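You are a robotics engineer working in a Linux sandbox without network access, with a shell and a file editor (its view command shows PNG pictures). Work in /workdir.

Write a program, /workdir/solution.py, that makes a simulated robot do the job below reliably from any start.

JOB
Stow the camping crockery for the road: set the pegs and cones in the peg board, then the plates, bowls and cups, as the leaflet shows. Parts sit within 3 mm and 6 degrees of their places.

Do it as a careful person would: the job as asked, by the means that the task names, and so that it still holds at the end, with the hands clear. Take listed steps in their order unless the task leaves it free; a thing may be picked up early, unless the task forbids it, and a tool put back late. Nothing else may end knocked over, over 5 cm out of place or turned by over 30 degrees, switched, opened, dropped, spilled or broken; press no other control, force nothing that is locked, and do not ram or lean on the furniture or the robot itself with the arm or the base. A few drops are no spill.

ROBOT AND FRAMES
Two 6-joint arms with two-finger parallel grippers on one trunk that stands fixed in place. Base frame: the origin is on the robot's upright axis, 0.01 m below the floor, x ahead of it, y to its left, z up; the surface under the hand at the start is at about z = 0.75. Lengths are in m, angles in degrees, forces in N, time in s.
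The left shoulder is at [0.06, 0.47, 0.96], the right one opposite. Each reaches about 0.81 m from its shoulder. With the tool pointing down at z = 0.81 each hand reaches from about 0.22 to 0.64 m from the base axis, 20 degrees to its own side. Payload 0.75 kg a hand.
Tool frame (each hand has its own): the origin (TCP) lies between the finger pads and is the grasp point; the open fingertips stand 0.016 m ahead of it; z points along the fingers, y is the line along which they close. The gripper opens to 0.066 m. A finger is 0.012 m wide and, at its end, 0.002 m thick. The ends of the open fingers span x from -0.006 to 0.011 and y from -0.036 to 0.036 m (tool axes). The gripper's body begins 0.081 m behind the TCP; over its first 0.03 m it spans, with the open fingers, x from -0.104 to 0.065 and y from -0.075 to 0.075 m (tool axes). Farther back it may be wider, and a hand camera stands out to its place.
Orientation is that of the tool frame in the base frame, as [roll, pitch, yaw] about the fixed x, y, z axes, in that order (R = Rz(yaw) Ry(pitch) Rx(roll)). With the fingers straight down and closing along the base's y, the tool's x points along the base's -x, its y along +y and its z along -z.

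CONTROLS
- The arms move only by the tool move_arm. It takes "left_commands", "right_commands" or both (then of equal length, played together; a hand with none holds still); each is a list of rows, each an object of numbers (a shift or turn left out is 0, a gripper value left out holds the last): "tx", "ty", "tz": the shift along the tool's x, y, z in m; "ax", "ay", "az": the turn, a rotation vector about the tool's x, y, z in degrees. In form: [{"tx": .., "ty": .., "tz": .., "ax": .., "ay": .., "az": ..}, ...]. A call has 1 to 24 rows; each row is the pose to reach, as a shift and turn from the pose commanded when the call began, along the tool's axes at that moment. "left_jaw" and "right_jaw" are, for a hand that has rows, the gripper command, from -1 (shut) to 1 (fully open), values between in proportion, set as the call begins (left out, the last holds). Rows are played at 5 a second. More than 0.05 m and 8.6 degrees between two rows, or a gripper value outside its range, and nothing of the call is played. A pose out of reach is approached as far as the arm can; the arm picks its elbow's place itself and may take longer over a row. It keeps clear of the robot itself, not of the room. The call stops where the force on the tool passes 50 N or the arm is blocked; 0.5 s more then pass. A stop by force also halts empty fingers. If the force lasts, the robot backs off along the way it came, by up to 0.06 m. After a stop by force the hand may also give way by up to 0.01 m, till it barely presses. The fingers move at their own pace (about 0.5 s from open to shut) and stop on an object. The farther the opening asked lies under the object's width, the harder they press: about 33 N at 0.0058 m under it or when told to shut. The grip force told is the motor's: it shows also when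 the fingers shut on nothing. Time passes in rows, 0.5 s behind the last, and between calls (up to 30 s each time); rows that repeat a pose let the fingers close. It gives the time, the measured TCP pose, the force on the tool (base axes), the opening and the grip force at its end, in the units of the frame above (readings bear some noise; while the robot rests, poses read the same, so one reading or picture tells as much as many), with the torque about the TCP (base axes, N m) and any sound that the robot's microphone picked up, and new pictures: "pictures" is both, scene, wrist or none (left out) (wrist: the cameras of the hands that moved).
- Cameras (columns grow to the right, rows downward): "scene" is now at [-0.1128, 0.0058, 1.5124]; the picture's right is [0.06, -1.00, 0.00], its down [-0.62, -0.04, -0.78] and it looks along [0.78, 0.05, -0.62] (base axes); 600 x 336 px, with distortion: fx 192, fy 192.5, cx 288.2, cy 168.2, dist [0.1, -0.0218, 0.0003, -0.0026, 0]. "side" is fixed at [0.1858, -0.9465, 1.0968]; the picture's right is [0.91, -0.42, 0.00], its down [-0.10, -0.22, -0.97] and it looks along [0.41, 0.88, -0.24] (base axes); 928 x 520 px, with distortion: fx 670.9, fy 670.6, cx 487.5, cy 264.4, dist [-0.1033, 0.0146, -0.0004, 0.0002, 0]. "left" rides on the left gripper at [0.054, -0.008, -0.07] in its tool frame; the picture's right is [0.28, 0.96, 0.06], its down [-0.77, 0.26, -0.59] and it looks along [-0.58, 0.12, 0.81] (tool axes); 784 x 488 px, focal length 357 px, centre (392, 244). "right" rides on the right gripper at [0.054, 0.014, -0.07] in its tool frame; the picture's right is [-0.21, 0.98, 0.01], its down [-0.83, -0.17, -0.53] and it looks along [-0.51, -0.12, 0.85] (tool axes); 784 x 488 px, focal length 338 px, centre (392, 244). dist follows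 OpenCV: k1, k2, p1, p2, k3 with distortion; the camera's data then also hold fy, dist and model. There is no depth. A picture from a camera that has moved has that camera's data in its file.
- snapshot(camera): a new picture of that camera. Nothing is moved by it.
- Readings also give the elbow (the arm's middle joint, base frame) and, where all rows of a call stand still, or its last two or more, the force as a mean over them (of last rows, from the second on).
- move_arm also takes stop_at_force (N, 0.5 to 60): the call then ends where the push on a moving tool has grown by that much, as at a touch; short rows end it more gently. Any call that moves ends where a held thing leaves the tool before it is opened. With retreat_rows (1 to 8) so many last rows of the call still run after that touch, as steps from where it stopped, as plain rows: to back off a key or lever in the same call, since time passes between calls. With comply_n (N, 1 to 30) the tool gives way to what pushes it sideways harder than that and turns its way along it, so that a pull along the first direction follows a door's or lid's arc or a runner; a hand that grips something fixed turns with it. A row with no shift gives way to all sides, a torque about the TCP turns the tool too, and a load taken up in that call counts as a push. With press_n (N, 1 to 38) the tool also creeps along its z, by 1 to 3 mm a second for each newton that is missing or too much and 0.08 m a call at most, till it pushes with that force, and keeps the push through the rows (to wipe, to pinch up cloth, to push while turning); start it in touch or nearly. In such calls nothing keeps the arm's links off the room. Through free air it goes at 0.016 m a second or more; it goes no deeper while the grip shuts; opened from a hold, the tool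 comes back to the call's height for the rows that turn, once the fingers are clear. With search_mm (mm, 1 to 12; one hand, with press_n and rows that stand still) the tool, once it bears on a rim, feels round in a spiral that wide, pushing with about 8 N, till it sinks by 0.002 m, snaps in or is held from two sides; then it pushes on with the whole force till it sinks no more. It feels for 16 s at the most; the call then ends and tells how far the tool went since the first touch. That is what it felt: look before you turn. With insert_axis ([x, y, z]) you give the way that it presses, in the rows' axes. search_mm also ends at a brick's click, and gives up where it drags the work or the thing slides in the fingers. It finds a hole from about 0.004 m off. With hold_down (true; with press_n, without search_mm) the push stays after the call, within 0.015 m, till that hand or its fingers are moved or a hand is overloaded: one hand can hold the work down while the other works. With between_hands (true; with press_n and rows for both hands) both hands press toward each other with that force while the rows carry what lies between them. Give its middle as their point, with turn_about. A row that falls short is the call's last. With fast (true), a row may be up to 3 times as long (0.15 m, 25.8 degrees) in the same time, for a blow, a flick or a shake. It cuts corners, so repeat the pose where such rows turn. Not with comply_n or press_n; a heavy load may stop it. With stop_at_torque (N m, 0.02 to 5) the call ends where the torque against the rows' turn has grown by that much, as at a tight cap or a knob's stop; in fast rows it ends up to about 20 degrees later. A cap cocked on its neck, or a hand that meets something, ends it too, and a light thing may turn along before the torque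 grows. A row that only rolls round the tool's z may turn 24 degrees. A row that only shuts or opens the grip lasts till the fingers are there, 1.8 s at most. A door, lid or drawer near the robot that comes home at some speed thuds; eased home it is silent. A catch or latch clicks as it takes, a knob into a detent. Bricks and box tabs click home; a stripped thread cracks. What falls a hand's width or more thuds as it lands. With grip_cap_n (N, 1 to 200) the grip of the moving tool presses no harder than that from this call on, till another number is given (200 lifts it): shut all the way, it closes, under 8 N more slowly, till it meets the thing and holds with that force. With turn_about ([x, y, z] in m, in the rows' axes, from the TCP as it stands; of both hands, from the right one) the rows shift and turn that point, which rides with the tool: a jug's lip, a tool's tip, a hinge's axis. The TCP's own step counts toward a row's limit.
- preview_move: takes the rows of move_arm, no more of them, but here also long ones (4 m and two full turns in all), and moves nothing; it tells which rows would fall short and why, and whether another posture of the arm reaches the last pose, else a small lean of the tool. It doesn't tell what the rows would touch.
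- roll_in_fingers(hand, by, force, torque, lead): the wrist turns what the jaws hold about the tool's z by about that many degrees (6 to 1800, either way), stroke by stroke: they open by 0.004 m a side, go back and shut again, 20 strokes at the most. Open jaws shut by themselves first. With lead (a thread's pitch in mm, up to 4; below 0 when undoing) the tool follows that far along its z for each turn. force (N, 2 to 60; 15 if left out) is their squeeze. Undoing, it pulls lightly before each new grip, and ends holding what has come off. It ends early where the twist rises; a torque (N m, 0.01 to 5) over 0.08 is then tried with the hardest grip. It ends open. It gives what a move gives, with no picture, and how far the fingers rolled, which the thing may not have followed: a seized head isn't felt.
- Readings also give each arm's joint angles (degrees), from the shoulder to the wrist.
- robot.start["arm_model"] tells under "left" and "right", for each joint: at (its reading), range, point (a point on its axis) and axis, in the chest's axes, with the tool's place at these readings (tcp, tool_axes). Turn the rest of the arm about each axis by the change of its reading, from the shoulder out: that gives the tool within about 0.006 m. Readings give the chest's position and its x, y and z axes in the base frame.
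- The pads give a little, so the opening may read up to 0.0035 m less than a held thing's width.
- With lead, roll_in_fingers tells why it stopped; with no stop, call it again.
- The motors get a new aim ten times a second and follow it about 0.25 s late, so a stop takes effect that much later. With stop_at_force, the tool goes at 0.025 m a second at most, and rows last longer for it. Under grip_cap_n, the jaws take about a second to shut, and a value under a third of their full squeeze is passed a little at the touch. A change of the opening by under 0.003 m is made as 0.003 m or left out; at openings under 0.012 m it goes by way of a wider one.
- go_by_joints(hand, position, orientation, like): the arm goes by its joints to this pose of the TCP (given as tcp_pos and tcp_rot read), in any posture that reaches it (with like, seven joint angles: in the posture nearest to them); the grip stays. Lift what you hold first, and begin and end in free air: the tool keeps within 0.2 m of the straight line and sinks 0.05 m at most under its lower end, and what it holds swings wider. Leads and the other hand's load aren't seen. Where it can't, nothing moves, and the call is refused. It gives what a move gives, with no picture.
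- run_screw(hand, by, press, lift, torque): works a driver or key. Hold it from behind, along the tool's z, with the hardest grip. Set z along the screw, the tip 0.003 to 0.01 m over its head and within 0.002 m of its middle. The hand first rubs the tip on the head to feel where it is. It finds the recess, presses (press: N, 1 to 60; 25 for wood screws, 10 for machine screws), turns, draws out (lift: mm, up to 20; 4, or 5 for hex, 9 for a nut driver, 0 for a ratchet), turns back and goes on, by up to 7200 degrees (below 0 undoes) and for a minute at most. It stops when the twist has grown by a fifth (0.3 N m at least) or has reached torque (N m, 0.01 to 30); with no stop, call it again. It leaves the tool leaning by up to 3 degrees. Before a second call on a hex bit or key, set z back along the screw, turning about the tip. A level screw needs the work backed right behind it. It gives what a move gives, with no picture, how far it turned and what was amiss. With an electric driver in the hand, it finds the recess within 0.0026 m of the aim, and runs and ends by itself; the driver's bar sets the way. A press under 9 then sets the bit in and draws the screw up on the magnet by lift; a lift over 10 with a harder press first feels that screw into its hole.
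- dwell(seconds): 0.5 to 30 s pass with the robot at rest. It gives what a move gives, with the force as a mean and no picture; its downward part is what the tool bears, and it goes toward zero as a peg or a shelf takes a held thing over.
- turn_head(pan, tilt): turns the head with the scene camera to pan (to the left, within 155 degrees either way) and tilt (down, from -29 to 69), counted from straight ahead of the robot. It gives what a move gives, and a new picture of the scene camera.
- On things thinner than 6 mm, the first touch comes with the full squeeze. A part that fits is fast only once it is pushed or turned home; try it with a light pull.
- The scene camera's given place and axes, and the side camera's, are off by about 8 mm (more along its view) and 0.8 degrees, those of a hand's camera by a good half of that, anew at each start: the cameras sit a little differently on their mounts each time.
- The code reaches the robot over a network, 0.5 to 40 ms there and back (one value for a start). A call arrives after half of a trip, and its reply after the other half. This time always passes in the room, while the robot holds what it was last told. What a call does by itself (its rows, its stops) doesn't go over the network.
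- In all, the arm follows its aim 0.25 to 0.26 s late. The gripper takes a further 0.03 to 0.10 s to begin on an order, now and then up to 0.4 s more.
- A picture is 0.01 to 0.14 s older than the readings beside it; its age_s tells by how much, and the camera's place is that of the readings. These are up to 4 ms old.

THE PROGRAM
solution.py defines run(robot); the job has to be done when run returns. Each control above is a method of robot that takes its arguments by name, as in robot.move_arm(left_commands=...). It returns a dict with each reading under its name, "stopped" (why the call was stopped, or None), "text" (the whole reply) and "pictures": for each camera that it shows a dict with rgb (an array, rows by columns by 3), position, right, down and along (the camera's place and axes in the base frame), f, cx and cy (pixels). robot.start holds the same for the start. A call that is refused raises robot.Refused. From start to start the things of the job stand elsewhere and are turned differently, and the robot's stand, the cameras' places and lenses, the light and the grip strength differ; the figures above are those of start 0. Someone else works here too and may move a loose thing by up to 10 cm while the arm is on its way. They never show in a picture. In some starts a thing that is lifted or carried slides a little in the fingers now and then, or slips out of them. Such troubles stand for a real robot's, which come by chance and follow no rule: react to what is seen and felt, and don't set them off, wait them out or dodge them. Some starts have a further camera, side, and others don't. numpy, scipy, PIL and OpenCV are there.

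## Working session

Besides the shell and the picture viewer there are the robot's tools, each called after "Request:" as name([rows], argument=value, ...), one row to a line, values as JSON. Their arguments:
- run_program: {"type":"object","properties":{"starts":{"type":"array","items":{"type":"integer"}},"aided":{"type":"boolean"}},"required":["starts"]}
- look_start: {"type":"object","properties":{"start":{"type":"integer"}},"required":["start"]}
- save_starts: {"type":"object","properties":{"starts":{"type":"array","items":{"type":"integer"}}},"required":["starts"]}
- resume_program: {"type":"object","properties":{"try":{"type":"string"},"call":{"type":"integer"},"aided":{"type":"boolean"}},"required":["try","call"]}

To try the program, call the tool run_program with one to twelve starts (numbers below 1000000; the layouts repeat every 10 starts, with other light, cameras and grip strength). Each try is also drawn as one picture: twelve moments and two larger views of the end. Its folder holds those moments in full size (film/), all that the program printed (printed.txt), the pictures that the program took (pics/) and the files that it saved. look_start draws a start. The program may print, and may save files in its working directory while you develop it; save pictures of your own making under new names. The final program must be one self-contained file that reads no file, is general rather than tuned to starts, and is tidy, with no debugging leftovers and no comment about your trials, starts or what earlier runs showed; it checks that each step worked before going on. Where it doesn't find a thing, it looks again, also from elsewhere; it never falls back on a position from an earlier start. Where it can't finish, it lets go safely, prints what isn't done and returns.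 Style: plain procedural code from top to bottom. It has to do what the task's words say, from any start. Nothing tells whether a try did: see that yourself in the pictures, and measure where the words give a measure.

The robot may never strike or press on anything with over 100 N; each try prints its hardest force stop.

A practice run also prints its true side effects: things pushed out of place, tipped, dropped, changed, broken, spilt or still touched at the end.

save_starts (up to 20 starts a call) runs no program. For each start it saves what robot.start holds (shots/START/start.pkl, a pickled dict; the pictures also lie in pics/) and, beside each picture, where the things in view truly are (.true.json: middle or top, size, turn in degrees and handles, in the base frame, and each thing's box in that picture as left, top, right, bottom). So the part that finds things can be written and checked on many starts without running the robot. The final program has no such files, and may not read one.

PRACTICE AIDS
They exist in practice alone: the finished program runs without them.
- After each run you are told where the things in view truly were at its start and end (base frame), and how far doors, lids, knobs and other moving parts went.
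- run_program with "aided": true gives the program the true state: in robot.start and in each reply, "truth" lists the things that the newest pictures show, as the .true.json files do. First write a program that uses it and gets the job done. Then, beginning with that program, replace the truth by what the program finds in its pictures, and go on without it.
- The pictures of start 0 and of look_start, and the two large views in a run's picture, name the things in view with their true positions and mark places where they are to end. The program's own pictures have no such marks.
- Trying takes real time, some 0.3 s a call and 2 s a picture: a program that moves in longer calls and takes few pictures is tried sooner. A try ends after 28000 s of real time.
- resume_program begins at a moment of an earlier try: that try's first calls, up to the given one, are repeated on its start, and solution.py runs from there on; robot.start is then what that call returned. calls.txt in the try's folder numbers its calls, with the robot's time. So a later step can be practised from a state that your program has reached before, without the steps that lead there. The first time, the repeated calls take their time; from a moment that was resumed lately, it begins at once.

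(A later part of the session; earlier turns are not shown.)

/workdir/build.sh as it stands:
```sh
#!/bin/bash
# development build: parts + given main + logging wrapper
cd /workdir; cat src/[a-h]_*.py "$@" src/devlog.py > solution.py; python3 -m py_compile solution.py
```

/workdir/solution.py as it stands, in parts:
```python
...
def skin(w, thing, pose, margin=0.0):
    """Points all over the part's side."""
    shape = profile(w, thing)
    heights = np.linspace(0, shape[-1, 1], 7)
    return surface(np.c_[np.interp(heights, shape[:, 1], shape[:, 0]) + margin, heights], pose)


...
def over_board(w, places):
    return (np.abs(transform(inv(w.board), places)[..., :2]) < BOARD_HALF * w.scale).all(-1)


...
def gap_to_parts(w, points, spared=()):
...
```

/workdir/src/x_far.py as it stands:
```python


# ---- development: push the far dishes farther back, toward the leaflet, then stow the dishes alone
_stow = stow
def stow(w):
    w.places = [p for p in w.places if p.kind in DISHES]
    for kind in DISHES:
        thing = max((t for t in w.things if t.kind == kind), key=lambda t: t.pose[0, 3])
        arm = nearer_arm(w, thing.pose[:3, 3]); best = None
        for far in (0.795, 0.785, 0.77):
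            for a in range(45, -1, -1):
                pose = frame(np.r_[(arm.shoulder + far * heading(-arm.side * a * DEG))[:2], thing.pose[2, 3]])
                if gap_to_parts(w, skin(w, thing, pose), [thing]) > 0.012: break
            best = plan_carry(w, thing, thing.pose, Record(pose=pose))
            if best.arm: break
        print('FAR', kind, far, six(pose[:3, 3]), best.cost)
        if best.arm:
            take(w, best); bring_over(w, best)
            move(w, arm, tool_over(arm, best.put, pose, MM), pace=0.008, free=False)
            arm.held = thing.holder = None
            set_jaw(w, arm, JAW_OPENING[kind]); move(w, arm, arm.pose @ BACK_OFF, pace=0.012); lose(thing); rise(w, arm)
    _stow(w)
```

```bash
cd /workdir && sed -n 931,1350p solution.py
```

```text
                 box_points([-0.025, -0.075, -0.1], [0.028, 0.075, -0.078], (4, 9, 2)),
                 box_points([-0.035, -0.035, -0.23], [0.035, 0.035, -0.11], (3, 3, 5)),
                 box_points([-0.106, -0.023, -0.142], [-0.05, 0.023, -0.095], (4, 3, 3))]


def distance_to(shape, pose, points):
    """How far the points lie outside a turned shape."""
    local = transform(inv(pose), points)
    section = np.stack([norm(local[..., :2], axis=-1), local[..., 2]], -1)
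    corners = np.r_[[[0, 0]], shape, [[0, shape[-1, 1]]]]
    sides = np.diff(corners, axis=0)
    offsets = section[..., None, :] - corners[:-1]
    depth = (offsets * unit(sides[:, ::-1] * [1, -1])).sum(-1).max(-1)
    along = np.clip((offsets * sides).sum(-1) / (sides ** 2).sum(-1), 0, 1)
    return np.where(depth < 0, depth, norm(offsets - along[..., None] * sides, axis=-1).min(-1))


def partner(w, arm):
    return w.arms[arm is w.arms[0]]


def swept_points(arm, poses, gap, load=np.zeros((0, 3))):
    points = np.r_[hand_points(arm, gap), load]
    return np.concatenate([transform(pose, points) for pose in poses])


def gap_between(points, others):
    return cKDTree(others).query(points, distance_upper_bound=0.06)[0].min()


def gap_to_leaflet(w, points):
    if w.leaflet is None:
        return np.inf
    local = transform(inv(w.leaflet), points)
    return np.maximum(w.leaflet_box[0] - local, local - w.leaflet_box[1]).max(1).min()


def gap_to_parts(w, points, spared=()):
    low, least = points[points[:, 2] < w.board[2, 3] + 0.13], min(0.03, gap_to_leaflet(w, points))
    for thing in w.things:
        if thing.pose is not None and not thing.holder and all(thing is not each for each in spared):
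            shape = profile(w, thing)
            near = low[norm(low - middle(w, thing), axis=1) < norm(shape.max(0) * [1, 0.5]) + least]
            if len(near):
                least = min(least, distance_to(shape, thing.pose, near).min())
    return least


def posture(arm, pose):
    """The joints for a pose, and how awkward they are: 0 at ease, infinite out of reach."""
    wrist = wrist_offset(arm, pose)
    if not 0.19 < norm(wrist[:2]) <= norm(wrist) < REACH:
        return None, np.inf
    azimuth, rise, bend = np.arctan2(wrist[1], wrist[0]), np.arcsin(wrist[2] / norm(wrist)), np.arccos(norm(wrist) / 0.606)
    turn = (tool_pose(wrist, azimuth, np.pi / 2 + rise - bend)[:3, :3].T @ pose[:3, :3])
    twist = np.arctan(turn[1, 2] * turn[0, 2] / (turn[0, 2] ** 2 + 1e-3 * (abs(turn[1, 2]) < 0.03) + 1e-9))
    turn = rotation(-UP * twist) @ turn
    joints = np.array([azimuth, 78.7 * DEG - rise - bend, 11.3 * DEG + 2 * bend, twist,
                       np.arctan2(turn[0, 2], turn[2, 2]), np.arctan2(turn[1, 0], turn[1, 1])])
    joints = joints * [-arm.side, 1, 1, -arm.side, 1, -arm.side] - arm.offsets
    if (np.abs(joints - arm.limits.mean(1)) > np.diff(arm.limits)[:, 0] / 2 - JOINT_MARGINS).any() or abs(twist) > 75 * DEG:
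        return None, np.inf
    strain = (max(0, norm(wrist) - 0.555) / 0.03, max(0, 0.27 - norm(wrist)) / 0.08, twist / (45 * DEG), joints[5] / (250 * DEG),
              max(0, joints[1] - arm.limits[1, 1] + 4 * DEG) / (2 * DEG))
    return joints, np.square(strain).sum()


def crowding(w, arm, poses, gap, spared=()):
    """0 where the hand keeps well clear of the parts and the table at these poses, 7 where it touches."""
    points = swept_points(arm, poses, gap)
    fingertips = np.tile(hand_points(arm, gap)[:, 2] > -0.02, len(poses))
    room = min(gap_to_parts(w, points, spared), (points[:, 2] + 0.011 * fingertips - level_under(w, points)).min())
    return (max(0, 0.013 - room) / 0.005) ** 2


def cheapest(options, further_cost):
    """The (cost, option) pair that costs least once the further cost is added."""
    best = np.inf, None
    for cost, option in sorted(options, key=first_of):
        if cost < best[0]:
            best = min(best, (cost + further_cost(option), option), key=first_of)
    return best


def load_points(w, arm):
    if not arm.held:
        return np.zeros((0, 3))
    shape = profile(w, arm.held)
    underside = [[HOLE_RADIUS, -PIN * w.scale]] if arm.held.kind in PINNED else np.outer([0.3, 0.65], shape[0])
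    return np.r_[surface(np.array(underside), arm.grip), skin(w, arm.held, arm.grip)]


def way_up(w, pose, level, points):
    """Three poses that take the tool's points away from the leaflet's edge, up to a level and out in front of the leaflet."""
    rise = UP * max(0, level - pose[2, 3])
    if gap_to_leaflet(w, transform(pose, points)) > 0.25:
        return [pose] + [shifted(pose, rise)] * 2
    back, along = w.leaflet[:3, :2].T
    depths, sideways, _ = transform(inv(w.leaflet) @ pose, points).T
    behind = sideways[depths > 0.008]
    aside = along * np.sign(behind.sum()) * np.clip(w.leaflet_box[1, 1] + 0.02 - np.abs(behind).min(initial=1), 0, 0.1)
    ahead = -unit(back * [1, 1, 0]) * max(0, depths.max() + rise @ back + 0.025) / np.cos(LEAFLET_LEAN)
    return [shifted(pose, by) for by in np.cumsum([aside, rise, ahead], axis=0)]


def changes(poses):
    """The poses that differ from the one before, or else the last."""
    return [pose for before, pose in zip(poses, poses[1:]) if (pose != before).any()] or poses[-1:]


def route(w, arm, final):
    """A path to the final joints, on the lowest way that keeps clear of the parts and the leaflet."""
    goal, load = true_pose(arm, final), load_points(w, arm)
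    for level in w.board[2, 3] + np.arange(0.05, 0.27, 0.015):
        out, back = (way_up(w, pose, level, np.r_[hand_points(arm, arm.gap), load]) for pose in (arm.pose, goal))
        first, last = (joints_for(arm, within_reach(arm, way[-1]), near) for way, near in ((out, arm.joints), (back, final)))
        count = int(norm(pose_error(out[-1], back[-1]) / np.repeat([0.03, 0.11], 3))) + 2
        poses = [within_reach(arm, between(*way[1:], part)) for way in (out, back) for part in (0, 0.25, 0.5, 0.75)]
        points = swept_points(arm, poses + [true_pose(arm, joints) for joints in np.linspace(first, last, 3 * count)], arm.gap, load)
        if gap_to_parts(w, points) > 0.014 and points[:, 2].min() > w.board[2, 3] + 0.016:
            break
    across = [first + (last - first) * (1 - np.cos(angle)) / 2 for angle in np.linspace(0, np.pi, count + 1)[1:]]
    return line_path(arm, arm.joints, changes([arm.pose, *out])) + across + line_path(arm, last, changes([*back[::-1], goal]))


def park(w, arm, at_most=1.0):
    """Go to the hand's resting place, or at most so far toward it."""
    rest = tool_pose([0.32, 0.47 * arm.side, 1.03], 0, 0)
    distance = norm(rest[:3, 3] - arm.pose[:3, 3])
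    if distance > 0.03:
        follow(w, arm, route(w, arm, arm.joints + min(1, at_most / distance) * (posture(arm, rest)[0] - arm.joints)))


def travel(w, arm, goal, yielding=None):
    """Go to the goal; while the hands would meet, the yielding one (else the other one) first draws back."""
    other, seed = partner(w, arm), posture(arm, goal)[0]
    if seed is None:
        raise Trouble('a place is out of reach')
    for _ in range(6):
        path = route(w, arm, joints_for(arm, goal, seed))
        points = swept_points(arm, [true_pose(arm, joints) for joints in path], arm.gap, load_points(w, arm))
        if gap_between(points, swept_points(other, [other.pose], other.gap, load_points(w, other))) > 0.03:
            return follow(w, arm, path)
        park(w, yielding or other, 0.12)
    raise Trouble('the other hand is in the way')


def look_at(w, arm, point, distance=0.27, tilt=22, turn=0, passing=()):
    """Aim the hand's camera at a point, from where nothing stands between them and clear of the other hand and the poses that it passes."""
    def hindrance(pose):
        sight = np.linspace(point, (pose @ arm.mount)[:3, 3], 50)
        gaps = [distance_to(profile(w, thing), thing.pose, sight) for thing in w.things if thing.pose is not None and not thing.holder]
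        near = gap_between(swept_points(arm, [pose], OPENING), avoid) < 0.045
        blocked = sum(gap.min() < 0.012 < gap[0] for gap in gaps) + (gap_to_leaflet(w, sight[8:]) < 0.012)
        return 3 * blocked + 50 * near + crowding(w, arm, [pose], OPENING)

    other, options = partner(w, arm), []
    avoid = swept_points(other, [other.pose, *passing], OPENING, load_points(w, other))
    for swing, lean, far in product(range(-60, 61, 12), range(-20, 50, 8), distance + np.array([0, 0.04, 0.09, 0.16])):
        pose = tool_pose(point, bearing(arm, point) + swing * DEG, lean * DEG)
        pose = shifted(pose, point - transform(pose @ arm.mount, far * unit(np.array([0, -0.2, 1]))))
        if pose[2, 3] > w.board[2, 3] + 0.1:
            options.append((((swing - turn) / 30) ** 2 + ((lean - tilt) / 20) ** 2 + (far - distance) / 0.06 + posture(arm, pose)[1], pose))
    cost, pose = cheapest(options, hindrance)
    if cost > 50:
        return False
    if arm.gap < 0.06 and not arm.held:
        set_jaw(w, arm, OPENING, 1)
    if norm(pose_error(pose, arm.pose) * [1, 1, 1, 0.2, 0.2, 0.2]) > 0.015:
        travel(w, arm, pose, yielding=arm)
    return True


# ---------------------------------------------------------------- the leaflet and the first look

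def plan_in_panel(view, corners):
    """Read a four-cornered drawing as the board from above: each colour's hole, or None if that is not sure."""
    board = np.float32([[-175, 120], [175, 120], [175, -126], [-175, -126]])
    to_picture = cv2.getPerspectiveTransform(board, corners.astype(np.float32))
    angles = np.arange(24) * np.pi / 12

    def ring(radius):
        points = (np.array(HOLES)[:, None] - [2.5, 1.5]) * PITCH / MM + radius * np.c_[np.cos(angles), np.sin(angles)]
        return np.log(sample(view.rgb, cv2.perspectiveTransform(points, to_picture)) + 12)

    wood = np.median(ring(37)[:6].reshape(-1, 3), axis=0)
    marks = {'teal': (55, [-1, 1, 0], 0.25), 'orange': (38, [1, -1, 0], 0.17), 'blue': (14, [-1, 0, 0], 0.4),
             'red': (14, [1, -1, 0], 0.33), 'yellow': (14, [1, 1, 0], 0.3)}
    plan, sureness, free = {}, 1, np.ones(len(HOLES))
    for colour, (radius, channels, least) in marks.items():
        shares = ((ring(radius) - wood) @ channels > least).mean(1) * free
        plan[colour] = HOLES[shares.argmax()]
        sureness = min(sureness, shares.max() - np.sort(shares)[-2] * (radius < 20))
        free *= norm(np.subtract(HOLES, plan[colour]), axis=1) * PITCH / MM > 1.5 * radius
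    return plan if sureness > 0.7 else None


def panels_in_view(view):
    """The drawings of the board from above that the view shows."""
    soft = cv2.GaussianBlur(view.rgb, (0, 0), 0.8)[:, :, 1:].mean(2)
    drawn = soft < 0.72 * cv2.dilate(cv2.erode(soft, np.ones((3, 3))), np.ones((41, 41)))
    panels = []
    for contour in cv2.findContours(cv2.morphologyEx(drawn.astype(np.uint8), cv2.MORPH_OPEN, np.ones((3, 3))), cv2.RETR_LIST, cv2.CHAIN_APPROX_SIMPLE)[0]:
        hull = cv2.convexHull(contour)
        corners = cv2.approxPolyDP(hull, 0.025 * cv2.arcLength(hull, True), True)[:, 0]
        if len(corners) == 4 and 1200 < cv2.contourArea(hull) < 60000:
            rays = np.c_[(corners - view.centre) / view.f, np.ones(4)] @ view.pose[:3, :3].T
            spread = rays[:, 1:] / rays[:, :1] - np.mean(rays[:, 1:] / rays[:, :1], axis=0)
            corners = corners[np.argsort(np.arctan2(spread[:, 1], spread[:, 0]) % (2 * np.pi))]
            panels.append(Record(view=view, corners=corners, plan=plan_in_panel(view, corners)))
    return [panel for panel in panels if panel.plan]


# Camera stations for the survey: x and outward y from the board's middle, z, azimuth inward, tilt, roll.
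STATIONS = [(-0.16, 0.13, 1.05, 10, 0, 0), (-0.20, 0.14, 0.98, 30, 22, 0), (-0.10, 0.06, 0.90, 40, 25, 0),
            (-0.17, 0.02, 0.95, 5, 15, 0), (-0.03, 0.20, 0.98, 65, 10, 20), (-0.13, 0.27, 1.04, 15, -10, 0),
            (-0.12, 0.11, 1.00, 20, 5, -60), (0.0, 0.24, 1.04, 15, 5, 0)]


def survey(w, arm):
    """Look at the board and at this arm's side of the table from several stations, calibrating on the way."""
    views = []
    for x, y, z, azimuth, tilt, roll in STATIONS:
        position = [w.board[0, 3] + x, w.board[1, 3] + arm.side * y, z]
        move(w, arm, within_reach(arm, tool_pose(position, -arm.side * azimuth * DEG, tilt * DEG, arm.side * roll * DEG), 0.58))
        views.append(snapshot(w, arm))
        sight_board(w, arm, views[-1])
    if len(arm.sightings) < 3:
        raise Trouble('the peg board was not found')
    for _ in range(2):
        arm.finger_edges = find_finger_edges(arm, views)
        calibrate(w)
    return views


def locate_leaflet(w, panels):
    """Fit the place and size of the leaning sheet to the corners of its drawing."""
    def apply(x):
        axes = rotation(UP * x[2]) @ rotation([0, LEAFLET_LEAN, 0])
        w.leaflet, w.leaflet_box = frame([x[0], x[1], w.board[2, 3] - BOARD_THICKNESS * w.scale], axes), LEAFLET_BOX * x[3]

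    def misfit(x):
        apply(x)
        return np.ravel([project(panel.view, transform(w.leaflet, PANEL_CORNERS * x[3])) - panel.corners for panel in panels])

    guess = on_level(panels[0].view, panels[0].corners, w.board[2, 3] + 0.025).mean(0) - 0.1 * PANEL_CORNERS.mean(0)
    apply(least_squares(misfit, [guess[0], guess[1], 0, 0.1], loss='soft_l1', x_scale='jac').x)


def read_leaflet(w, views):
    """Which hole each colour belongs at; the leaflet stands behind the board."""
    for y in (-0.05, -0.2, 0.05, 0.2, -0.35, 0.35, 0):
        panels = [panel for view in views for panel in panels_in_view(view)]
        if panels:
            plans = [panel.plan for panel in panels]
            plan = max(plans, key=plans.count)
            locate_leaflet(w, [panel for panel in panels if panel.plan == plan])
            return plan
        arm = w.arms[y < 0]
        views = [snapshot(w, arm) for far in (0.3, 0.42) if look_at(w, arm, transform(w.board, np.array([0.24, y, 0.04])), far, 44)]
    raise Trouble('the leaflet could not be read')


def find_parts(w, views):
    """Find the parts on either side in that arm's views; keep those that are sure, or stand in a holder next to one that is."""
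    sides = {arm.side: [view for view in views if view.arm is arm] for arm in w.arms}
    for colour in KIT:
        things, findings = [thing for thing in w.things if thing.colour == colour], []
        for side in sides:
            right, left = sorted([w.board[1, 3], 0.54 * side])
            findings += seek_standing(w, things[0], sides[side], [0.2, right], [0.85, left])
        for thing, found in zip(things, distinct(w, things[0], findings)):
            thing.pose = found.pose
    findings = [(thing, finding(w, thing, sides[nearer_arm(w, thing.pose[:3, 3]).side], thing.pose, STANDING * 3 * MM))
                for thing in w.things if thing.pose is not None]
    for thing, found in findings:
        thing.pose = None
        if found.clarity > 0.02 and any(other.sure and norm((other.pose - found.pose)[:3, 3]) < PITCH for _, other in findings):
            adopt(w, thing, found)


def first_look(w):
    """Calibrate, find the parts and read the leaflet."""
    views = []
    park(w, w.arms[1])
    for arm in w.arms:
        views += survey(w, arm)
        park(w, arm)
    find_parts(w, anchored(w, views))
    return read_leaflet(w, views)


def make_world(robot):
    w = Record(robot=robot, arms=[make_arm(robot.start, name) for name in ('left', 'right')], random=np.random.default_rng(0),
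               board=frame([0.5, 0, TABLE_Z + BOARD_THICKNESS]), scale=1.0, leaflet=None, leaflet_box=None,
               places=[], spare_holes=[], sockets=[], ruled_out=[])
    w.calibration = np.r_[w.board[:3, 3], 0, 1, np.zeros(2 * len(CALIBRATION_DOUBT))]
    w.things = [Record(kind=kind, colour=colour, pose=None, holder=None, place=None, last=None, sought=False, set_down=False)
                for colour, (kind, count) in KIT.items() for _ in range(count)]
    return w


# ---------------------------------------------------------------- looking again

def nearer_arm(w, point):
    return w.arms[int(point[1] < 0)]


def look_round(w, arm, point, distance=0.3):
    """Views of a place from three sides, with the other hand out of the way."""
    other = partner(w, arm)
    if norm((other.pose[:3, 3] - point)[:2]) < 0.3:
        park(w, other, 0.3)
    return [snapshot(w, arm) for turn, tilt in ((-40, 25), (0, -5), (40, 25)) if look_at(w, arm, point, distance, tilt, turn)]


def find_board(w, views):
    """Find the board by its free holes, however far it has been pushed, and anchor the views; tells whether they show it."""
    spots = np.reshape([spot for view in views for spot in on_level(view, dark_spots(view, w.board[2, 3]), w.board[2, 3])], (-1, 3))
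    filled = [thing.place.hole for thing in w.things if thing.place]
    holes, best = hole_places(w.board, w.scale, [hole for hole in HOLES if hole not in filled]), (6, np.eye(4))
    for turn in range(-35, 36) if len(spots) else []:
        turning = turn_about(w.board[:3, 3], UP * turn * DEG)
        shifts = (spots[:, None] - transform(turning, holes)).reshape(-1, 3)
        votes = cKDTree(shifts).query_ball_point(shifts, 0.003, return_length=True) - norm(shifts, axis=1) / 0.025 - abs(turn) / 10
        best = max(best, (votes.max(), shifted(turning, shifts[votes.argmax()])), key=first_of)
    if norm(transform(best[1], holes) - holes, axis=1).max() > 0.005:
        move_board(w, best[1])
    anchored(w, views)
    return best[0] > 6


def seek_board(w, arm):
    """Look for the board where it was, then round about."""
    for step in ([0, 0, 0], [-0.1, 0, 0], [-0.05, 0.1, 0], [-0.05, -0.1, 0]):
        if find_board(w, look_round(w, arm, w.board[:3, 3] + step)):
            return


def check_parts(w, views):
    """Measure anew the parts that at least two of the views show well; one that isn't there is lost."""
    shifts = MM * np.array([[0, 0, 0], [0, 0, 7], [0, 0, 14], [-5, 0, 0], [5, 0, 0], [0, -5, 0], [0, 5, 0]])
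    for thing in w.things:
        may_be_covered = thing.kind in DISHES and any(other.kind == thing.kind and other.pose is None for other in w.things)
        chosen = [] if thing.pose is None or thing.holder or may_be_covered else showing(w, thing, views, thing.pose)
        if len(chosen) > 1:
            close = max((fit_part(w, thing, chosen, each.pose, LOOSE / 2, (3, 2, 2)) for each in (thing, thing.place or thing)), key=itemgetter(1))
            wide = best_fit(w, thing, chosen, [shifted(thing.pose, shift) for shift in shifts], LOOSE)
            pose, share = wide if wide[1] > close[1] + 0.08 else close
            if share > 0.8:
                thing.pose = pose
            elif close[1] < 0.42:
                lose(thing)


def likely_place(w, thing):
    """Where a missing part last was, or else where its likes are."""
    likes = [other.pose[:3, 3] for other in w.things if other.kind == thing.kind and other.pose is not None]
    return np.mean(likes or [w.board[:3, 3]], axis=0) if thing.last is None else thing.last


def closer_look(w, thing, found):
    """The finding as new pictures from near by show it, all of them or all but one that may be blocked."""
    spot = middle(w, thing, found.pose)
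    views = anchored(w, look_round(w, nearer_arm(w, spot), spot, 0.22))
    starts = [found.pose, fit_part(w, thing, views, found.pose, LOOSE)[0]]
    if thing.kind == 'peg' and found.pose[2, 2] < 0.9:
        starts = [right_way_round(w, thing, views, starts[1])]
    choices = [views, *combinations(showing(w, thing, views, found.pose), 2)]
    findings = [(len(some), finding(w, thing, some, start, LOOSE)) for some, start in product(choices, starts)]
    return max(findings, key=lambda each: (each[1].sure, each[0] * each[1].clarity))[1]


def find_again(w, thing):
    """Look for a part where it is likely to be, then farther and farther off, till a closer look bears a finding out.

    Failing that, the best unsure finding gets one try.
    """
    likely, unsure = np.r_[likely_place(w, thing)[:2], w.board[2, 3]], []
    stations = [np.array([x, y, w.board[2, 3]]) for x in (0.3, 0.5, 0.7) for y in np.arange(-0.4, 0.41, 0.2)]
    for station in sorted([likely] + stations, key=lambda each: norm(each - likely)):
        views = anchored(w, look_round(w, nearer_arm(w, station), station))
        check_parts(w, views)
        findings = seek_standing(w, thing, views, station[:2] - 0.15, station[:2] + 0.15)
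        if not any(found.sure for found in distinct(w, thing, findings)):
            findings += seek_fallen(w, thing, views, station, 0.15)
        for found in (distinct(w, thing, [found for found in findings if found.sure]) or distinct(w, thing, findings, unsure))[:2]:
            found = closer_look(w, thing, found)
            if found.sure and distinct(w, thing, [found]):
                return adopt(w, thing, found)
            unsure.append(found)
    thing.sought = True
    for found in distinct(w, thing, unsure)[:1]:
        adopt(w, thing, found)
        w.ruled_out.append(Record(**vars(thing)))


# ---------------------------------------------------------------- choosing grips

PAD = np.array([0.0035, 0, 0.006])
TIP = np.array([0.0035, 0, 0.0163])
JAW_OPENING = {'peg': 0.028, 'cone': OPENING, 'plate': 0.018, 'bowl': 0.02, 'cup': OPENING}
SQUEEZE = {'peg': 200, 'cone': 200, 'plate': 200, 'bowl': 200, 'cup': 16}
BACK_OFF = frame([0, 0, -0.045])
TOO_AWKWARD = 12


def nested(w, pose):
    """Whether a dish at this pose sits in one that is stowed."""
    return any(other.place and other.kind in DISHES and norm(pose[:3, 3] - other.place.pose[:3, 3] - 0.014 * UP) < 0.011 for other in w.things)


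def is_near(pose, target):
    return norm((pose - target)[:3, 3]) < 0.012 and pose[2, 2] > np.cos(10 * DEG)


def is_upturned(pose):
    return pose[2, 2] < -0.7
```

```bash
cd /workdir && sed -n 1351,1768p solution.py
```

```text
def grips(w, thing, source, target):
    """Ways to hold a part: a cost, and the tool's pose in the part's frame before and after the fingers shut."""
    shape = profile(w, thing)
    if thing.kind in DISHES:
        wall = unit(shape[1] - shape[0])
        depth = 0.013 + NESTING[thing.kind] if nested(w, source) else 0.0115 if nested(w, target) else 0.019
        radius, height = shape[1] - (depth + PAD[2] - TIP[2]) * wall - [1.8 * MM * (1 - nested(w, source)), 0]
        on_rim = {(extra, roll): tool_pose([-radius, 0, height], 0, np.arctan2(*wall) + extra * DEG, roll * DEG) @ frame(-PAD)
                  for extra in ([0] if is_near(source, target) else range(-8, 41, 8)) for roll in (-90, 90)}
        return [(min((extra / 14) ** 2, abs(extra) / 8), pose, on_rim[0, roll]) for (extra, roll), pose in on_rim.items()]
    height = {'peg': 0.047 * w.scale, 'cone': 0.016, 'cup': shape[-1, 1] - 0.015}[thing.kind]
    easiest, tilts = (150, range(114, 169, 6)) if is_upturned(source) else (15, range(-66, 73, 6))
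    across = {tilt: tool_pose(UP * height, 0, tilt * DEG) @ frame(-PAD) for tilt in tilts}
    return [(((tilt - easiest) / 45) ** 2, pose, pose) for tilt, pose in across.items()]


def best_side(w, arm, thing, pose, grip):
    """From which side of the part, standing, leaning or lying at this pose, the hand best holds it: (cost, tool pose)."""
    axis, options = pose[:3, 2], []
    upright = abs(axis[2]) > 0.9 or thing.kind in DISHES
    level = unit(np.cross(axis, heading(bearing(arm, pose[:3, 3])) if upright else UP))
    facing = frame(pose[:3, 3], np.c_[np.cross(level, axis), level, axis])
    for turn in range(-175, 176, 7) if upright or abs(axis[2]) > 0.6 else (0, 180):
        tool, lift = facing @ frame(axes=rotation(UP * turn * DEG)) @ grip, 0
        if not upright:
            tips = transform(tool, np.concatenate([finger_points(FINGER_END[:2], JAW_OPENING[thing.kind], side) for side in (-1, 1)]))
            lift = max(0, (level_under(w, tips[None].mean(1)) - tips[:, 2]).max() + 1.5 * MM)
            tool = shifted(tool, UP * lift)
        options.append((posture(arm, tool)[1] + (lift / 0.01) ** 2 if tool[2, 2] < -0.25 else np.inf, tool))
    spread = 0.8 * profile(w, thing)[0, 0] if thing.kind in DISHES else 0.01
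    stack = [thing] + [each for each in w.things if each.pose is not None
                       and (norm(each.pose[:2, 3] - pose[:2, 3]) < spread or has_fallen_into(w, thing, pose, each))]
    return cheapest(options, lambda tool: posture(arm, tool @ BACK_OFF)[1] / 4 + crowding(
        w, arm, [between(tool, tool @ BACK_OFF, part) for part in (0, 0.3, 0.6, 1)], JAW_OPENING[thing.kind], stack))


def plan_carry(w, thing, source, place):
    """The best way to take a part from a pose to a place in one grip: its cost, the arm and the tool's poses."""
    best, target = Record(cost=TOO_AWKWARD, arm=None), place.pose
    for arm, (cost, loose, shut) in product(w.arms, sorted(grips(w, thing, source, target), key=first_of)):
        if max(norm((pose[:3, 3] - arm.shoulder)[:2]) for pose in (source, target)) < 0.86 and cost < best.cost:
            put_cost, put = best_side(w, arm, thing, target, shut)
            if cost + put_cost < best.cost:
                take_cost, take = best_side(w, arm, thing, source, loose)
                if cost + put_cost + take_cost < best.cost:
                    best = Record(cost=cost + put_cost + take_cost, arm=arm, thing=thing, place=place,
                                  take=take, held=take @ inv(loose) @ shut, put=put)
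    return best


def stopovers(w, thing):
    """Where a part may be left to be gripped anew: in a spare hole, or on its side if it stands on its head."""
    if is_upturned(thing.pose):
        return [Record(pose=pose) for pose in resting_poses(w, thing, np.tile(middle(w, thing), (60, 1))) if abs(pose[2, 2]) < 0.3]
    return [spare for spare in w.spare_holes if thing.kind in PINNED and gap_to_parts(w, spare.pose[None, :3, 3] + 0.01 * UP) > 0.029]


def plan_step(w, things, place):
    """The next carry that brings one of the parts to the place, or to a stopover from which another grip does."""
    things = [thing for thing in things if not is_upturned(thing.pose)] or things[:1]
    direct = min((plan_carry(w, thing, thing.pose, place) for thing in things), key=lambda carry: carry.cost)
    best = direct.cost if direct.arm else np.inf, direct
    for stopover in stopovers(w, things[0]):
        if best[0] > 3:
            onward = plan_carry(w, things[0], stopover.pose, place)
            for thing in things if onward.arm else []:
                carry = plan_carry(w, thing, thing.pose, stopover)
                if carry.arm:
                    best = min(best, (2.5 + max(carry.cost, onward.cost), carry), key=first_of)
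    if not best[1].arm:
        for thing in things:
            w.ruled_out.append(Record(**vars(thing)))
            lose(thing)
        raise Trouble('no grip takes it to its place')
    return best[1]


# ---------------------------------------------------------------- taking and putting

IN_FINGERS = np.array([4 * MM, MM, 4 * MM, 3 * DEG, 8 * DEG, 3 * DEG])


def offset_from(pose, target):
    """How far a part lies beside its target and above it, and by what angle it leans."""
    return norm(pose[:2, 3] - target[:2, 3]), pose[2, 3] - target[2, 3], norm(turn_onto(pose[:3, 2], target[:3, 2]))


def settle(w, arm, goal, point, tolerance):
    """Correct the tool's pose until a point that rides with it stands within tolerance over its goal."""
    for _ in range(4):
        miss = transform(arm.pose, point) - transform(goal, point)
        if norm(miss * [1, 1, 0.4]) < tolerance:
            return
        move(w, arm, goal, pace=0.008)


def take(w, carry):
    """Pick the part up, after checking that it still is where it was seen."""
    arm, thing = carry.arm, carry.thing
    set_jaw(w, arm, JAW_OPENING[thing.kind], 1, grip_cap_n=SQUEEZE[thing.kind])
    travel(w, arm, carry.take @ BACK_OFF)
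    views = [snapshot(w, arm)]
    starts = [shifted(thing.pose, MM * np.array([x, y, 0])) for x, y in product((0, -5, 5), repeat=2)]
    pose, share = best_fit(w, thing, views, starts, LOOSE * [0.6, 0.6, 0.6, 0.1, 0.1, 0.1])
    if share < 0.65:
        lose(thing)
        raise Trouble('it is not where it was')
    shift = pose[:3, 3] - thing.pose[:3, 3]
    thing.pose, goal = shifted(thing.pose, shift), shifted(carry.take, shift)
    move(w, arm, goal, pace=0.015)
    settle(w, arm, goal, PAD, 1.5 * MM)
    grip = inv(carry.held) @ carry.take @ inv(arm.pose) @ thing.pose
    set_jaw(w, arm, 0, 5)
    grip[1, 3] = (inv(shifted(carry.held, shift)) @ thing.pose)[1, 3]
    if arm.gap < (0.8 * MM if thing.kind in DISHES else profile(w, thing)[0, 0]):
        lose(thing)
        raise Trouble('the fingers shut on nothing')
    arm.held, arm.grip, arm.held_gap, arm.taken_at = thing, grip, arm.gap, arm.pose
    thing.holder, thing.set_down = arm, False


def see_held(w, arm):
    """Measure with both cameras how the part lies in the fingers; tells whether they could."""
    thing, views = arm.held, both_views(w)
    pad = transform(arm.pose, PAD)
    starts = [shifted(turn_about(pad, arm.pose[:3, 1] * turn * DEG) @ thing.pose, UP * rise * MM)
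              for turn, rise in product((0, -10, 10, -22, 22, -36, 36), (0, -5, -10, -15, -20, -25, 5))]
    pose, share = best_fit(w, thing, views, starts, IN_FINGERS, axes=arm.pose[:3, :3].T, pivot=pad)
    if thing.kind in PINNED:
        starts = [pose @ frame(UP * along * MM) for along in (0, -6, -12, -18)]
        pose, share = best_fit(w, thing, views, starts, IN_FINGERS, 0.96, axes=arm.pose[:3, :3].T, pivot=pad)
    if share > 0.6:
        thing.pose, arm.grip = pose, inv(arm.pose) @ pose
    return share > 0.6


def tool_over(arm, near, target, height):
    """The tool's pose, turned least from near, that holds the part upright at a height over the target."""
    tool = frame(axes=rotation(turn_onto((near @ arm.grip)[:3, 2], target[:3, 2]))) @ near
    return shifted(tool, target[:3, 3] + UP * height - (tool @ arm.grip)[:3, 3])


# Heights over its place at which a part arrives, is lined up, and is checked on its way down.
DESCENTS = {'peg': (30, 17, 11, 5, -2), 'cone': (30, 17, 11, 5, -2), 'plate': (90, 54, 35, 18, 8, 3, 0),
            'bowl': (90, 34, 18, 8, 3, 0), 'cup': (60, 15, 3, -1)}


def release_height(w, carry):
    """How high over its place a dish has to be let go, so that the fingers don't touch the dish under it."""
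    if carry.is_stack or not nested(w, carry.place.pose):
        return -np.inf
    foot, rim = profile(w, carry.thing)
    wall, tip = unit(rim - foot), transform(inv(carry.arm.grip), TIP)
    depth = (rim - [norm(tip[:2]), tip[2]]) @ wall
    return (depth + 3 * MM) / wall[1] - NESTING[carry.thing.kind] * w.scale


def lower(w, carry):
    """Let the part down into its place, aiming anew at each step, till it is there or something holds it up."""
    arm, thing, target = carry.arm, carry.thing, carry.place.pose
    heights = np.unique(np.maximum(MM * w.scale * np.array(DESCENTS[thing.kind][1:]), release_height(w, carry)))[::-1]
    height = offset_from(thing.pose, target)[1]
    if thing.kind in PINNED and height > 6 * MM:
        height = heights[0]
    heights = heights[min(np.sum(heights > height + 3 * MM), len(heights) - 2):]
    lead = transform(arm.grip, -UP * PIN * w.scale) if thing.kind in PINNED else middle(w, thing, arm.grip)
    settle(w, arm, tool_over(arm, carry.put, target, heights[0]), lead, 0.9 * MM)
    for height in heights[1:]:
        for _ in range(3):
            move(w, arm, tool_over(arm, carry.put, target, height), pace=0.003, free=False)
            if offset_from(thing.pose, target)[1] < max(height, 0) + 2 * MM:
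                break
        else:
            return


def has_slid(carry):
    """Whether the part, as it lies in the fingers now, needs the hand elsewhere than planned."""
    change = pose_error(tool_over(carry.arm, carry.put, carry.place.pose, 0), carry.put)
    return norm(change[:3]) > 0.012 or norm(change[3:]) > 8 * DEG


def bring_over(w, carry):
    arm, target = carry.arm, carry.place.pose
    move(w, arm, shifted(arm.pose, 0.025 * UP), pace=0.005, free=False)
    if has_slid(carry):
        cost, side = best_side(w, arm, carry.thing, target, inv(arm.grip))
        if cost > TOO_AWKWARD:
            raise Trouble('it lies askew in the fingers')
        carry.put = side
    travel(w, arm, within_reach(arm, tool_over(arm, carry.put, target, MM * DESCENTS[carry.thing.kind][0]), REACH - MM))


def watch(w, carry, turn=0):
    way = [between(carry.arm.pose, carry.put, 0.5), carry.put, carry.put @ BACK_OFF]
    look_at(w, partner(w, carry.arm), carry.place.pose[:3, 3] + 0.03 * UP, turn=turn, passing=way)


def is_down(w, carry, tolerance):
    beside, above, _ = offset_from(carry.thing.pose, carry.place.pose)
    height = release_height(w, carry)
    ceiling = max(height + 2.5 * MM, np.clip(5 * tolerance, 4 * MM, 9 * MM))
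    return height - 1.5 * MM < above < ceiling and beside < (5 * MM if carry.thing.kind in PINNED else tolerance)


def put(w, carry):
    """Set the held part down at its place, watched by the other hand."""
    if is_near(carry.thing.pose, carry.place.pose):
        carry.put = tool_over(carry.arm, carry.arm.pose, carry.place.pose, 0)
        move(w, carry.arm, shifted(carry.arm.pose, 0.006 * UP), pace=0.003, free=False)
    else:
        bring_over(w, carry)
    watch(w, carry)
    turns = [36, -36]
    for tolerance in MM * np.array([0.7, 0.7, 0.9, 1.1, 1.3, 1.6, 2, 4]):
        while not see_held(w, carry.arm):
            if not turns:
                raise Trouble('it cannot be made out in the fingers')
            watch(w, carry, turns.pop())
        if is_down(w, carry, tolerance):
            return
        if has_slid(carry):
            bring_over(w, carry)
            watch(w, carry)
        else:
            lower(w, carry)
    raise Trouble('it does not go into its place')


def see_at_rest(w, arm, thing):
    """Measure with both cameras where a part has come to rest."""
    if thing.kind not in PINNED:
        look_at(w, arm, middle(w, thing), 0.23)
    views = both_views(w)
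    expected = frame(thing.pose[:3, 3]) if thing.pose[2, 2] > 0.9 else thing.pose
    starts = [shifted(expected, MM * np.array([x, y, z])) for x, y, z in product((0, -3, 3), (0, -3, 3), (-1, -7))]
    thing.pose, share = best_fit(w, thing, views, starts, LOOSE)
    if share < 0.65:
        lose(thing)
        raise Trouble('it did not stay where it was put')


def let_go(w, arm):
    """Ease the squeeze, open the fingers and draw back."""
    thing = arm.held
    arm.held, thing.holder, thing.set_down = None, None, True
    set_jaw(w, arm, 0, grip_cap_n=1)
    set_jaw(w, arm, JAW_OPENING[thing.kind])
    move(w, arm, arm.pose @ BACK_OFF, pace=0.012)
    see_at_rest(w, arm, thing)


def press_level(w, arm, thing, target):
    """With the fingertips, push down the high side of a dish that leans in the one under it."""
    radius, height = MM * w.scale * np.array(FLOORS[thing.kind])
    spot = shifted(target, UP * (height - 7 * MM) - (radius - 0.014) * unit(thing.pose[:3, 2] * [1, 1, 0]))
    cost, goal = min((best_side(w, arm, thing, spot, tool_pose(0 * UP, 0, tilt * DEG) @ frame(-TIP)) for tilt in range(0, 46, 9)), key=first_of)
    if cost < TOO_AWKWARD:
        set_jaw(w, arm, 0)
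        travel(w, arm, shifted(goal, 0.035 * UP))
        move(w, arm, goal, pace=0.003, free=False)
        move(w, arm, shifted(goal, 0.035 * UP), pace=0.006, free=False)
        see_at_rest(w, arm, thing)


def rise(w, arm):
    """Get a hand up and out from between the parts."""
    if arm.pose[2, 3] < w.board[2, 3] + 0.1:
        back = arm.pose if arm.held else arm.pose @ BACK_OFF
        move(w, arm, back, shifted(back, UP * max(0, w.board[2, 3] + 0.12 - back[2, 3])), pace=0.012, free=False)


def put_down(w, arm):
    """Lower a part that cannot be set in any place to where it was taken from."""
    rise(w, arm)
    travel(w, arm, within_reach(arm, shifted(arm.taken_at, 0.04 * UP), REACH - MM))
    points = transform(arm.pose, np.r_[load_points(w, arm), [TIP]])
    move(w, arm, shifted(arm.pose, -UP * min(0.04, (points[:, 2] - level_under(w, points)).min())), pace=0.004, free=False)


def carry_out(w, carry):
    """Take the part to its place; if it will not go there, set it back."""
    arm, source = carry.arm, Record(pose=carry.thing.pose)
    carry.is_stack = nested(w, source.pose)
    take(w, carry)
    for carry.place in (carry.place, carry.place, source):
        try:
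            put(w, carry)
            break
        except Trouble as trouble:
            if not arm.held:
                raise
            print(f'Setting down the {carry.thing.colour} {carry.thing.kind}: {trouble}.')
            rise(w, arm)
            seek_board(w, partner(w, arm))
    else:
        put_down(w, arm)
    let_go(w, arm)
    if nested(w, carry.place.pose) and offset_from(carry.thing.pose, carry.place.pose)[2] > 2.2 * DEG:
        press_level(w, arm, carry.thing, carry.place.pose)


# ---------------------------------------------------------------- the job

# How far off its place (mm) a part may be measured after each further try.
TOLERANCES = (1.9, 1.9, 2.1, 2.3, 2.5, 2.7, 2.9, 3)


def places_in_order(w, plan):
    """Each part's colour and pose, in the leaflet's order of steps; within a step, far from the nearer arm first."""
    cups = {plan[colour]: colour for colour in ('red', 'yellow', 'blue')}
    steps = [[('white', np.add(plan['teal'], step), 0) for step in ((1, 1), (1, -1), (-1, 1), (-1, -1))],
             [('white', np.add(plan['orange'], step), 0) for step in ((0, 1), (0, -1), (1, 0), (-1, 0))],
             [('grey', hole, 0) for hole in cups],
             [('teal', plan['teal'], lift) for lift in (0, NESTING['plate'])],
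             [('orange', plan['orange'], lift) for lift in (0, NESTING['bowl'])],
             [(colour, hole, 0) for hole, colour in cups.items()]]
    places = []
    for step in steps:
        step = [Record(kind=KIT[colour][0], colour=colour, hole=tuple(map(int, hole)), pose=frame(hole_place(w, hole) + UP * lift * w.scale),
                       tolerances=list(TOLERANCES)) for colour, hole, lift in step]
        shoulder = w.arms[int(np.mean([place.hole[0] for place in step]) > 2.5)].shoulder
        places += sorted(step, key=lambda place: -norm((place.pose[:3, 3] - shoulder)[:2]))
    return places


def sits_well(thing, place, tolerance):
    """Whether the part's foot and a point higher on its axis both lie within tolerance of their places."""
    misses = transform(thing.pose, np.outer([0, 0.03], UP)) - transform(place.pose, np.outer([0, 0.03], UP))
    return norm(misses * [1, 1, 0.67], axis=1).max() < tolerance and offset_from(thing.pose, place.pose)[2] < 4.5 * DEG


def empty_places(w):
    return [place for place in w.places if not any(thing.place is place for thing in w.things)]


def fill(w, place, tolerance):
    """One try at bringing a part to the place."""
    for thing in w.things:
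        if thing.pose is None and not thing.sought:
            find_again(w, thing)
    things = [thing for thing in w.things if thing.colour == place.colour and not thing.place and thing.pose is not None]
    things = [thing for thing in things if offset_from(thing.pose, place.pose)[0] < 0.02] or things
    if not things:
        w.ruled_out.clear()
        for thing in w.things:
            thing.sought = False
        raise Trouble('the part was not found')
    if things[0].set_down and sits_well(things[0], place, tolerance):
        things[0].place = place
        return
    carry = plan_step(w, things, place)
    carry_out(w, carry)
    for other in w.things:
        if other.place and other.colour == place.colour and sits_well(carry.thing, other.place, 2 * MM):
            lose(other)
    if sits_well(carry.thing, place, tolerance):
        carry.thing.place = place


def describe(place):
    return f'the {place.colour} {place.kind} at column {place.hole[0] + 1}, row {place.hole[1] + 1}'


def free_hands(w):
    """After a failed step, put down what is held and get both hands up."""
    for arm, step in product(w.arms, (put_down, let_go, rise)):
        try:
            if arm.held or step is rise:
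                step(w, arm)
        except Trouble as trouble:
            print(f'Freeing the {arm.name} hand: {trouble}.')


def inspect(w):
    """Look over the board from both sides; a part that a second look also finds off its place has to be stowed again."""
    for arm in w.arms:
        views = look_round(w, arm, hole_place(w, (2.5 - 1.2 * arm.side, 1.3)))
        find_board(w, views)
        check_parts(w, views)
    for thing in w.things:
        if thing.place and not sits_well(thing, thing.place, 3 * MM):
            check_parts(w, anchored(w, look_round(w, nearer_arm(w, thing.pose[:3, 3]), thing.pose[:3, 3], 0.24)))
        if thing.place and not sits_well(thing, thing.place, 3 * MM):
            thing.place = None


def stow(w):
    """Fill the places in their order, inspecting after each kind of part; go no further than a place that cannot be filled."""
    while empty_places(w):
        place = empty_places(w)[0]
        if not place.tolerances:
            raise Trouble(f'{describe(place)} could not be stowed')
        try:
            fill(w, place, MM * place.tolerances.pop(0))
            if all(other.kind != place.kind for other in empty_places(w)):
                inspect(w)
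        except Trouble as trouble:
            print(f'Stowing {describe(place)}: {trouble}.')
            free_hands(w)


def run(robot):
    w = make_world(robot)
    try:
        w.places = places_in_order(w, first_look(w))
        w.spare_holes = [Record(pose=frame(hole_place(w, (col, 0)))) for col in (2, 3, 1, 4)]
        stow(w)
    except Trouble as trouble:
        print(f'Stopped: {trouble}.')
    free_hands(w)
    for arm in w.arms:
        try:
            park(w, arm)
        except Trouble as trouble:
            print(f'Drawing back the {arm.name} hand: {trouble}.')
    left_over = [describe(place) for place in empty_places(w)] if w.places else ['everything']
    print('Not stowed: ' + '; '.join(left_over) + '.' if left_over else 'Everything is stowed.')
```

```bash
cd /workdir && cp solution.py final_042.py && rm -rf src_042 && cp -r src src_042 && python3 - <<'E'
s=open('src/x_far.py').read()
s=s.replace("for a in range(45, -1, -1):","for a in range(26, -1, -1):")
s=s.replace("if gap_to_parts(w, skin(w, thing, pose), [thing]) > 0.012: break","if gap_to_parts(w, skin(w, thing, pose), [thing]) > 0.012 and not over_board(w, skin(w, thing, pose, 0.01)).any(): break")
open('src/x_far.py','w').write(s)
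E
./build.sh src/x_far.py && echo built
```

```text
built
```

Request:
run_program(starts=[11,12,17])

```text
start 11: the program ran to its end; ended at 345 s after 225 calls; force stops 0; side effects: none; picture: runs/042_start11/film.png
truly, at the start (base frame, m): 
truly, at the end (base frame, m): 
Everything is stowed.
real time 261 cpu 37

start 12: the program ran to its end; ended at 355 s after 212 calls; force stops 0; side effects: none; picture: runs/042_start12/film.png
truly, at the start (base frame, m): 
truly, at the end (base frame, m): 
Everything is stowed.
real time 260 cpu 37

start 17: the program ran to its end; ended at 395 s after 255 calls; force stops 0; side effects: none; picture: runs/042_start17/film.png
truly, at the start (base frame, m): 
truly, at the end (base frame, m): 
Everything is stowed.
real time 294 cpu 40
```

```bash
cd /workdir && for s in 11 12 17; do echo == $s; grep -v '^\s' runs/042_start$s/printed.txt | grep -i -E 'FAR|Stowing|Setting|Stopped|Everything|Not st' | head -20; ls runs/042_start$s; done; cat mont.py
```

```text
== 11
Everything is stowed.
calls.txt
film
film.png
log.pkl
m0039_l.jpg
m0049_l.jpg
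m0049_r.jpg
m0060_l.jpg
m0060_r.jpg
m0064_l.jpg
m0064_r.jpg
m0070_l.jpg
m0070_r.jpg
m0077_l.jpg
m0077_r.jpg
m0080_l.jpg
m0086_l.jpg
m0086_r.jpg
m0092_l.jpg
m0092_r.jpg
m0097_l.jpg
m0097_r.jpg
m0105_l.jpg
m0105_r.jpg
m0122_r.jpg
m0130_l.jpg
m0130_r.jpg
m0139_l.jpg
m0139_r.jpg
m0144_l.jpg
m0144_r.jpg
m0151_l.jpg
m0151_r.jpg
m0157_l.jpg
m0157_r.jpg
m0164_l.jpg
m0164_r.jpg
m0167_r.jpg
m0174_l.jpg
m0174_r.jpg
m0186_l.jpg
m0186_r.jpg
m0191_l.jpg
m0191_r.jpg
m0198_l.jpg
m0198_r.jpg
m0202_l.jpg
m0202_r.jpg
m0209_l.jpg
m0209_r.jpg
moves.pkl
out.txt
pics
printed.txt
solution.py
state_105.pkl
state_119.pkl
state_164.pkl
state_209.pkl
state_35.pkl
state_77.pkl
== 12
Everything is stowed.
calls.txt
film
film.png
log.pkl
m0038_l.jpg
m0045_l.jpg
m0045_r.jpg
m0054_l.jpg
m0054_r.jpg
m0061_l.jpg
m0061_r.jpg
m0065_l.jpg
m0071_l.jpg
m0071_r.jpg
m0077_l.jpg
m0077_r.jpg
m0084_l.jpg
m0084_r.jpg
m0091_l.jpg
m0091_r.jpg
m0099_l.jpg
m0099_r.jpg
m0116_r.jpg
m0126_l.jpg
m0126_r.jpg
m0135_l.jpg
m0135_r.jpg
m0142_l.jpg
m0142_r.jpg
m0146_l.jpg
m0146_r.jpg
m0153_l.jpg
m0153_r.jpg
m0157_r.jpg
m0168_l.jpg
m0168_r.jpg
m0176_l.jpg
m0176_r.jpg
m0183_l.jpg
m0183_r.jpg
m0189_l.jpg
m0189_r.jpg
m0196_l.jpg
m0196_r.jpg
moves.pkl
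out.txt
pics
printed.txt
solution.py
state_113.pkl
state_153.pkl
state_196.pkl
state_35.pkl
state_61.pkl
state_99.pkl
== 17
Everything is stowed.
calls.txt
film
film.png
log.pkl
m0039_l.jpg
m0047_l.jpg
m0047_r.jpg
m0056_l.jpg
m0056_r.jpg
m0063_l.jpg
m0063_r.jpg
m0069_l.jpg
m0069_r.jpg
m0076_l.jpg
m0076_r.jpg
m0081_l.jpg
m0081_r.jpg
m0088_l.jpg
m0088_r.jpg
m0092_r.jpg
m0101_l.jpg
m0101_r.jpg
m0108_l.jpg
m0108_r.jpg
m0115_l.jpg
m0115_r.jpg
m0118_l.jpg
m0127_l.jpg
m0127_r.jpg
m0136_l.jpg
m0136_r.jpg
m0143_l.jpg
m0143_r.jpg
m0160_r.jpg
m0170_l.jpg
m0170_r.jpg
m0182_l.jpg
m0182_r.jpg
m0189_l.jpg
m0189_r.jpg
m0192_r.jpg
m0200_l.jpg
m0200_r.jpg
m0209_l.jpg
m0209_r.jpg
m0216_l.jpg
m0216_r.jpg
m0223_l.jpg
m0223_r.jpg
m0229_l.jpg
m0229_r.jpg
m0232_l.jpg
m0232_r.jpg
m0239_l.jpg
m0239_r.jpg
moves.pkl
out.txt
pics
printed.txt
solution.py
state_115.pkl
state_143.pkl
state_157.pkl
state_189.pkl
state_239.pkl
state_35.pkl
state_88.pkl
import sys, cv2, numpy as np, os
# usage: mont.py out cols scale rot files...
out, cols, sc, rot = sys.argv[1], int(sys.argv[2]), float(sys.argv[3]), int(sys.argv[4])
ims=[]
for f in sys.argv[5:]:
    im=cv2.imread(f)
    if rot: im=im[::-1,::-1].copy()
    im=cv2.resize(im,(int(784*sc),int(488*sc)),interpolation=cv2.INTER_CUBIC if sc>1 else cv2.INTER_AREA)
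    cv2.putText(im,os.path.basename(f)[:-4],(5,18),0,0.55,(0,255,255),2)
    ims.append(im)
while len(ims)%cols: ims.append(ims[0]*0)
cv2.imwrite(out,np.vstack([np.hstack(ims[i:i+cols]) for i in range(0,len(ims),cols)]))
```

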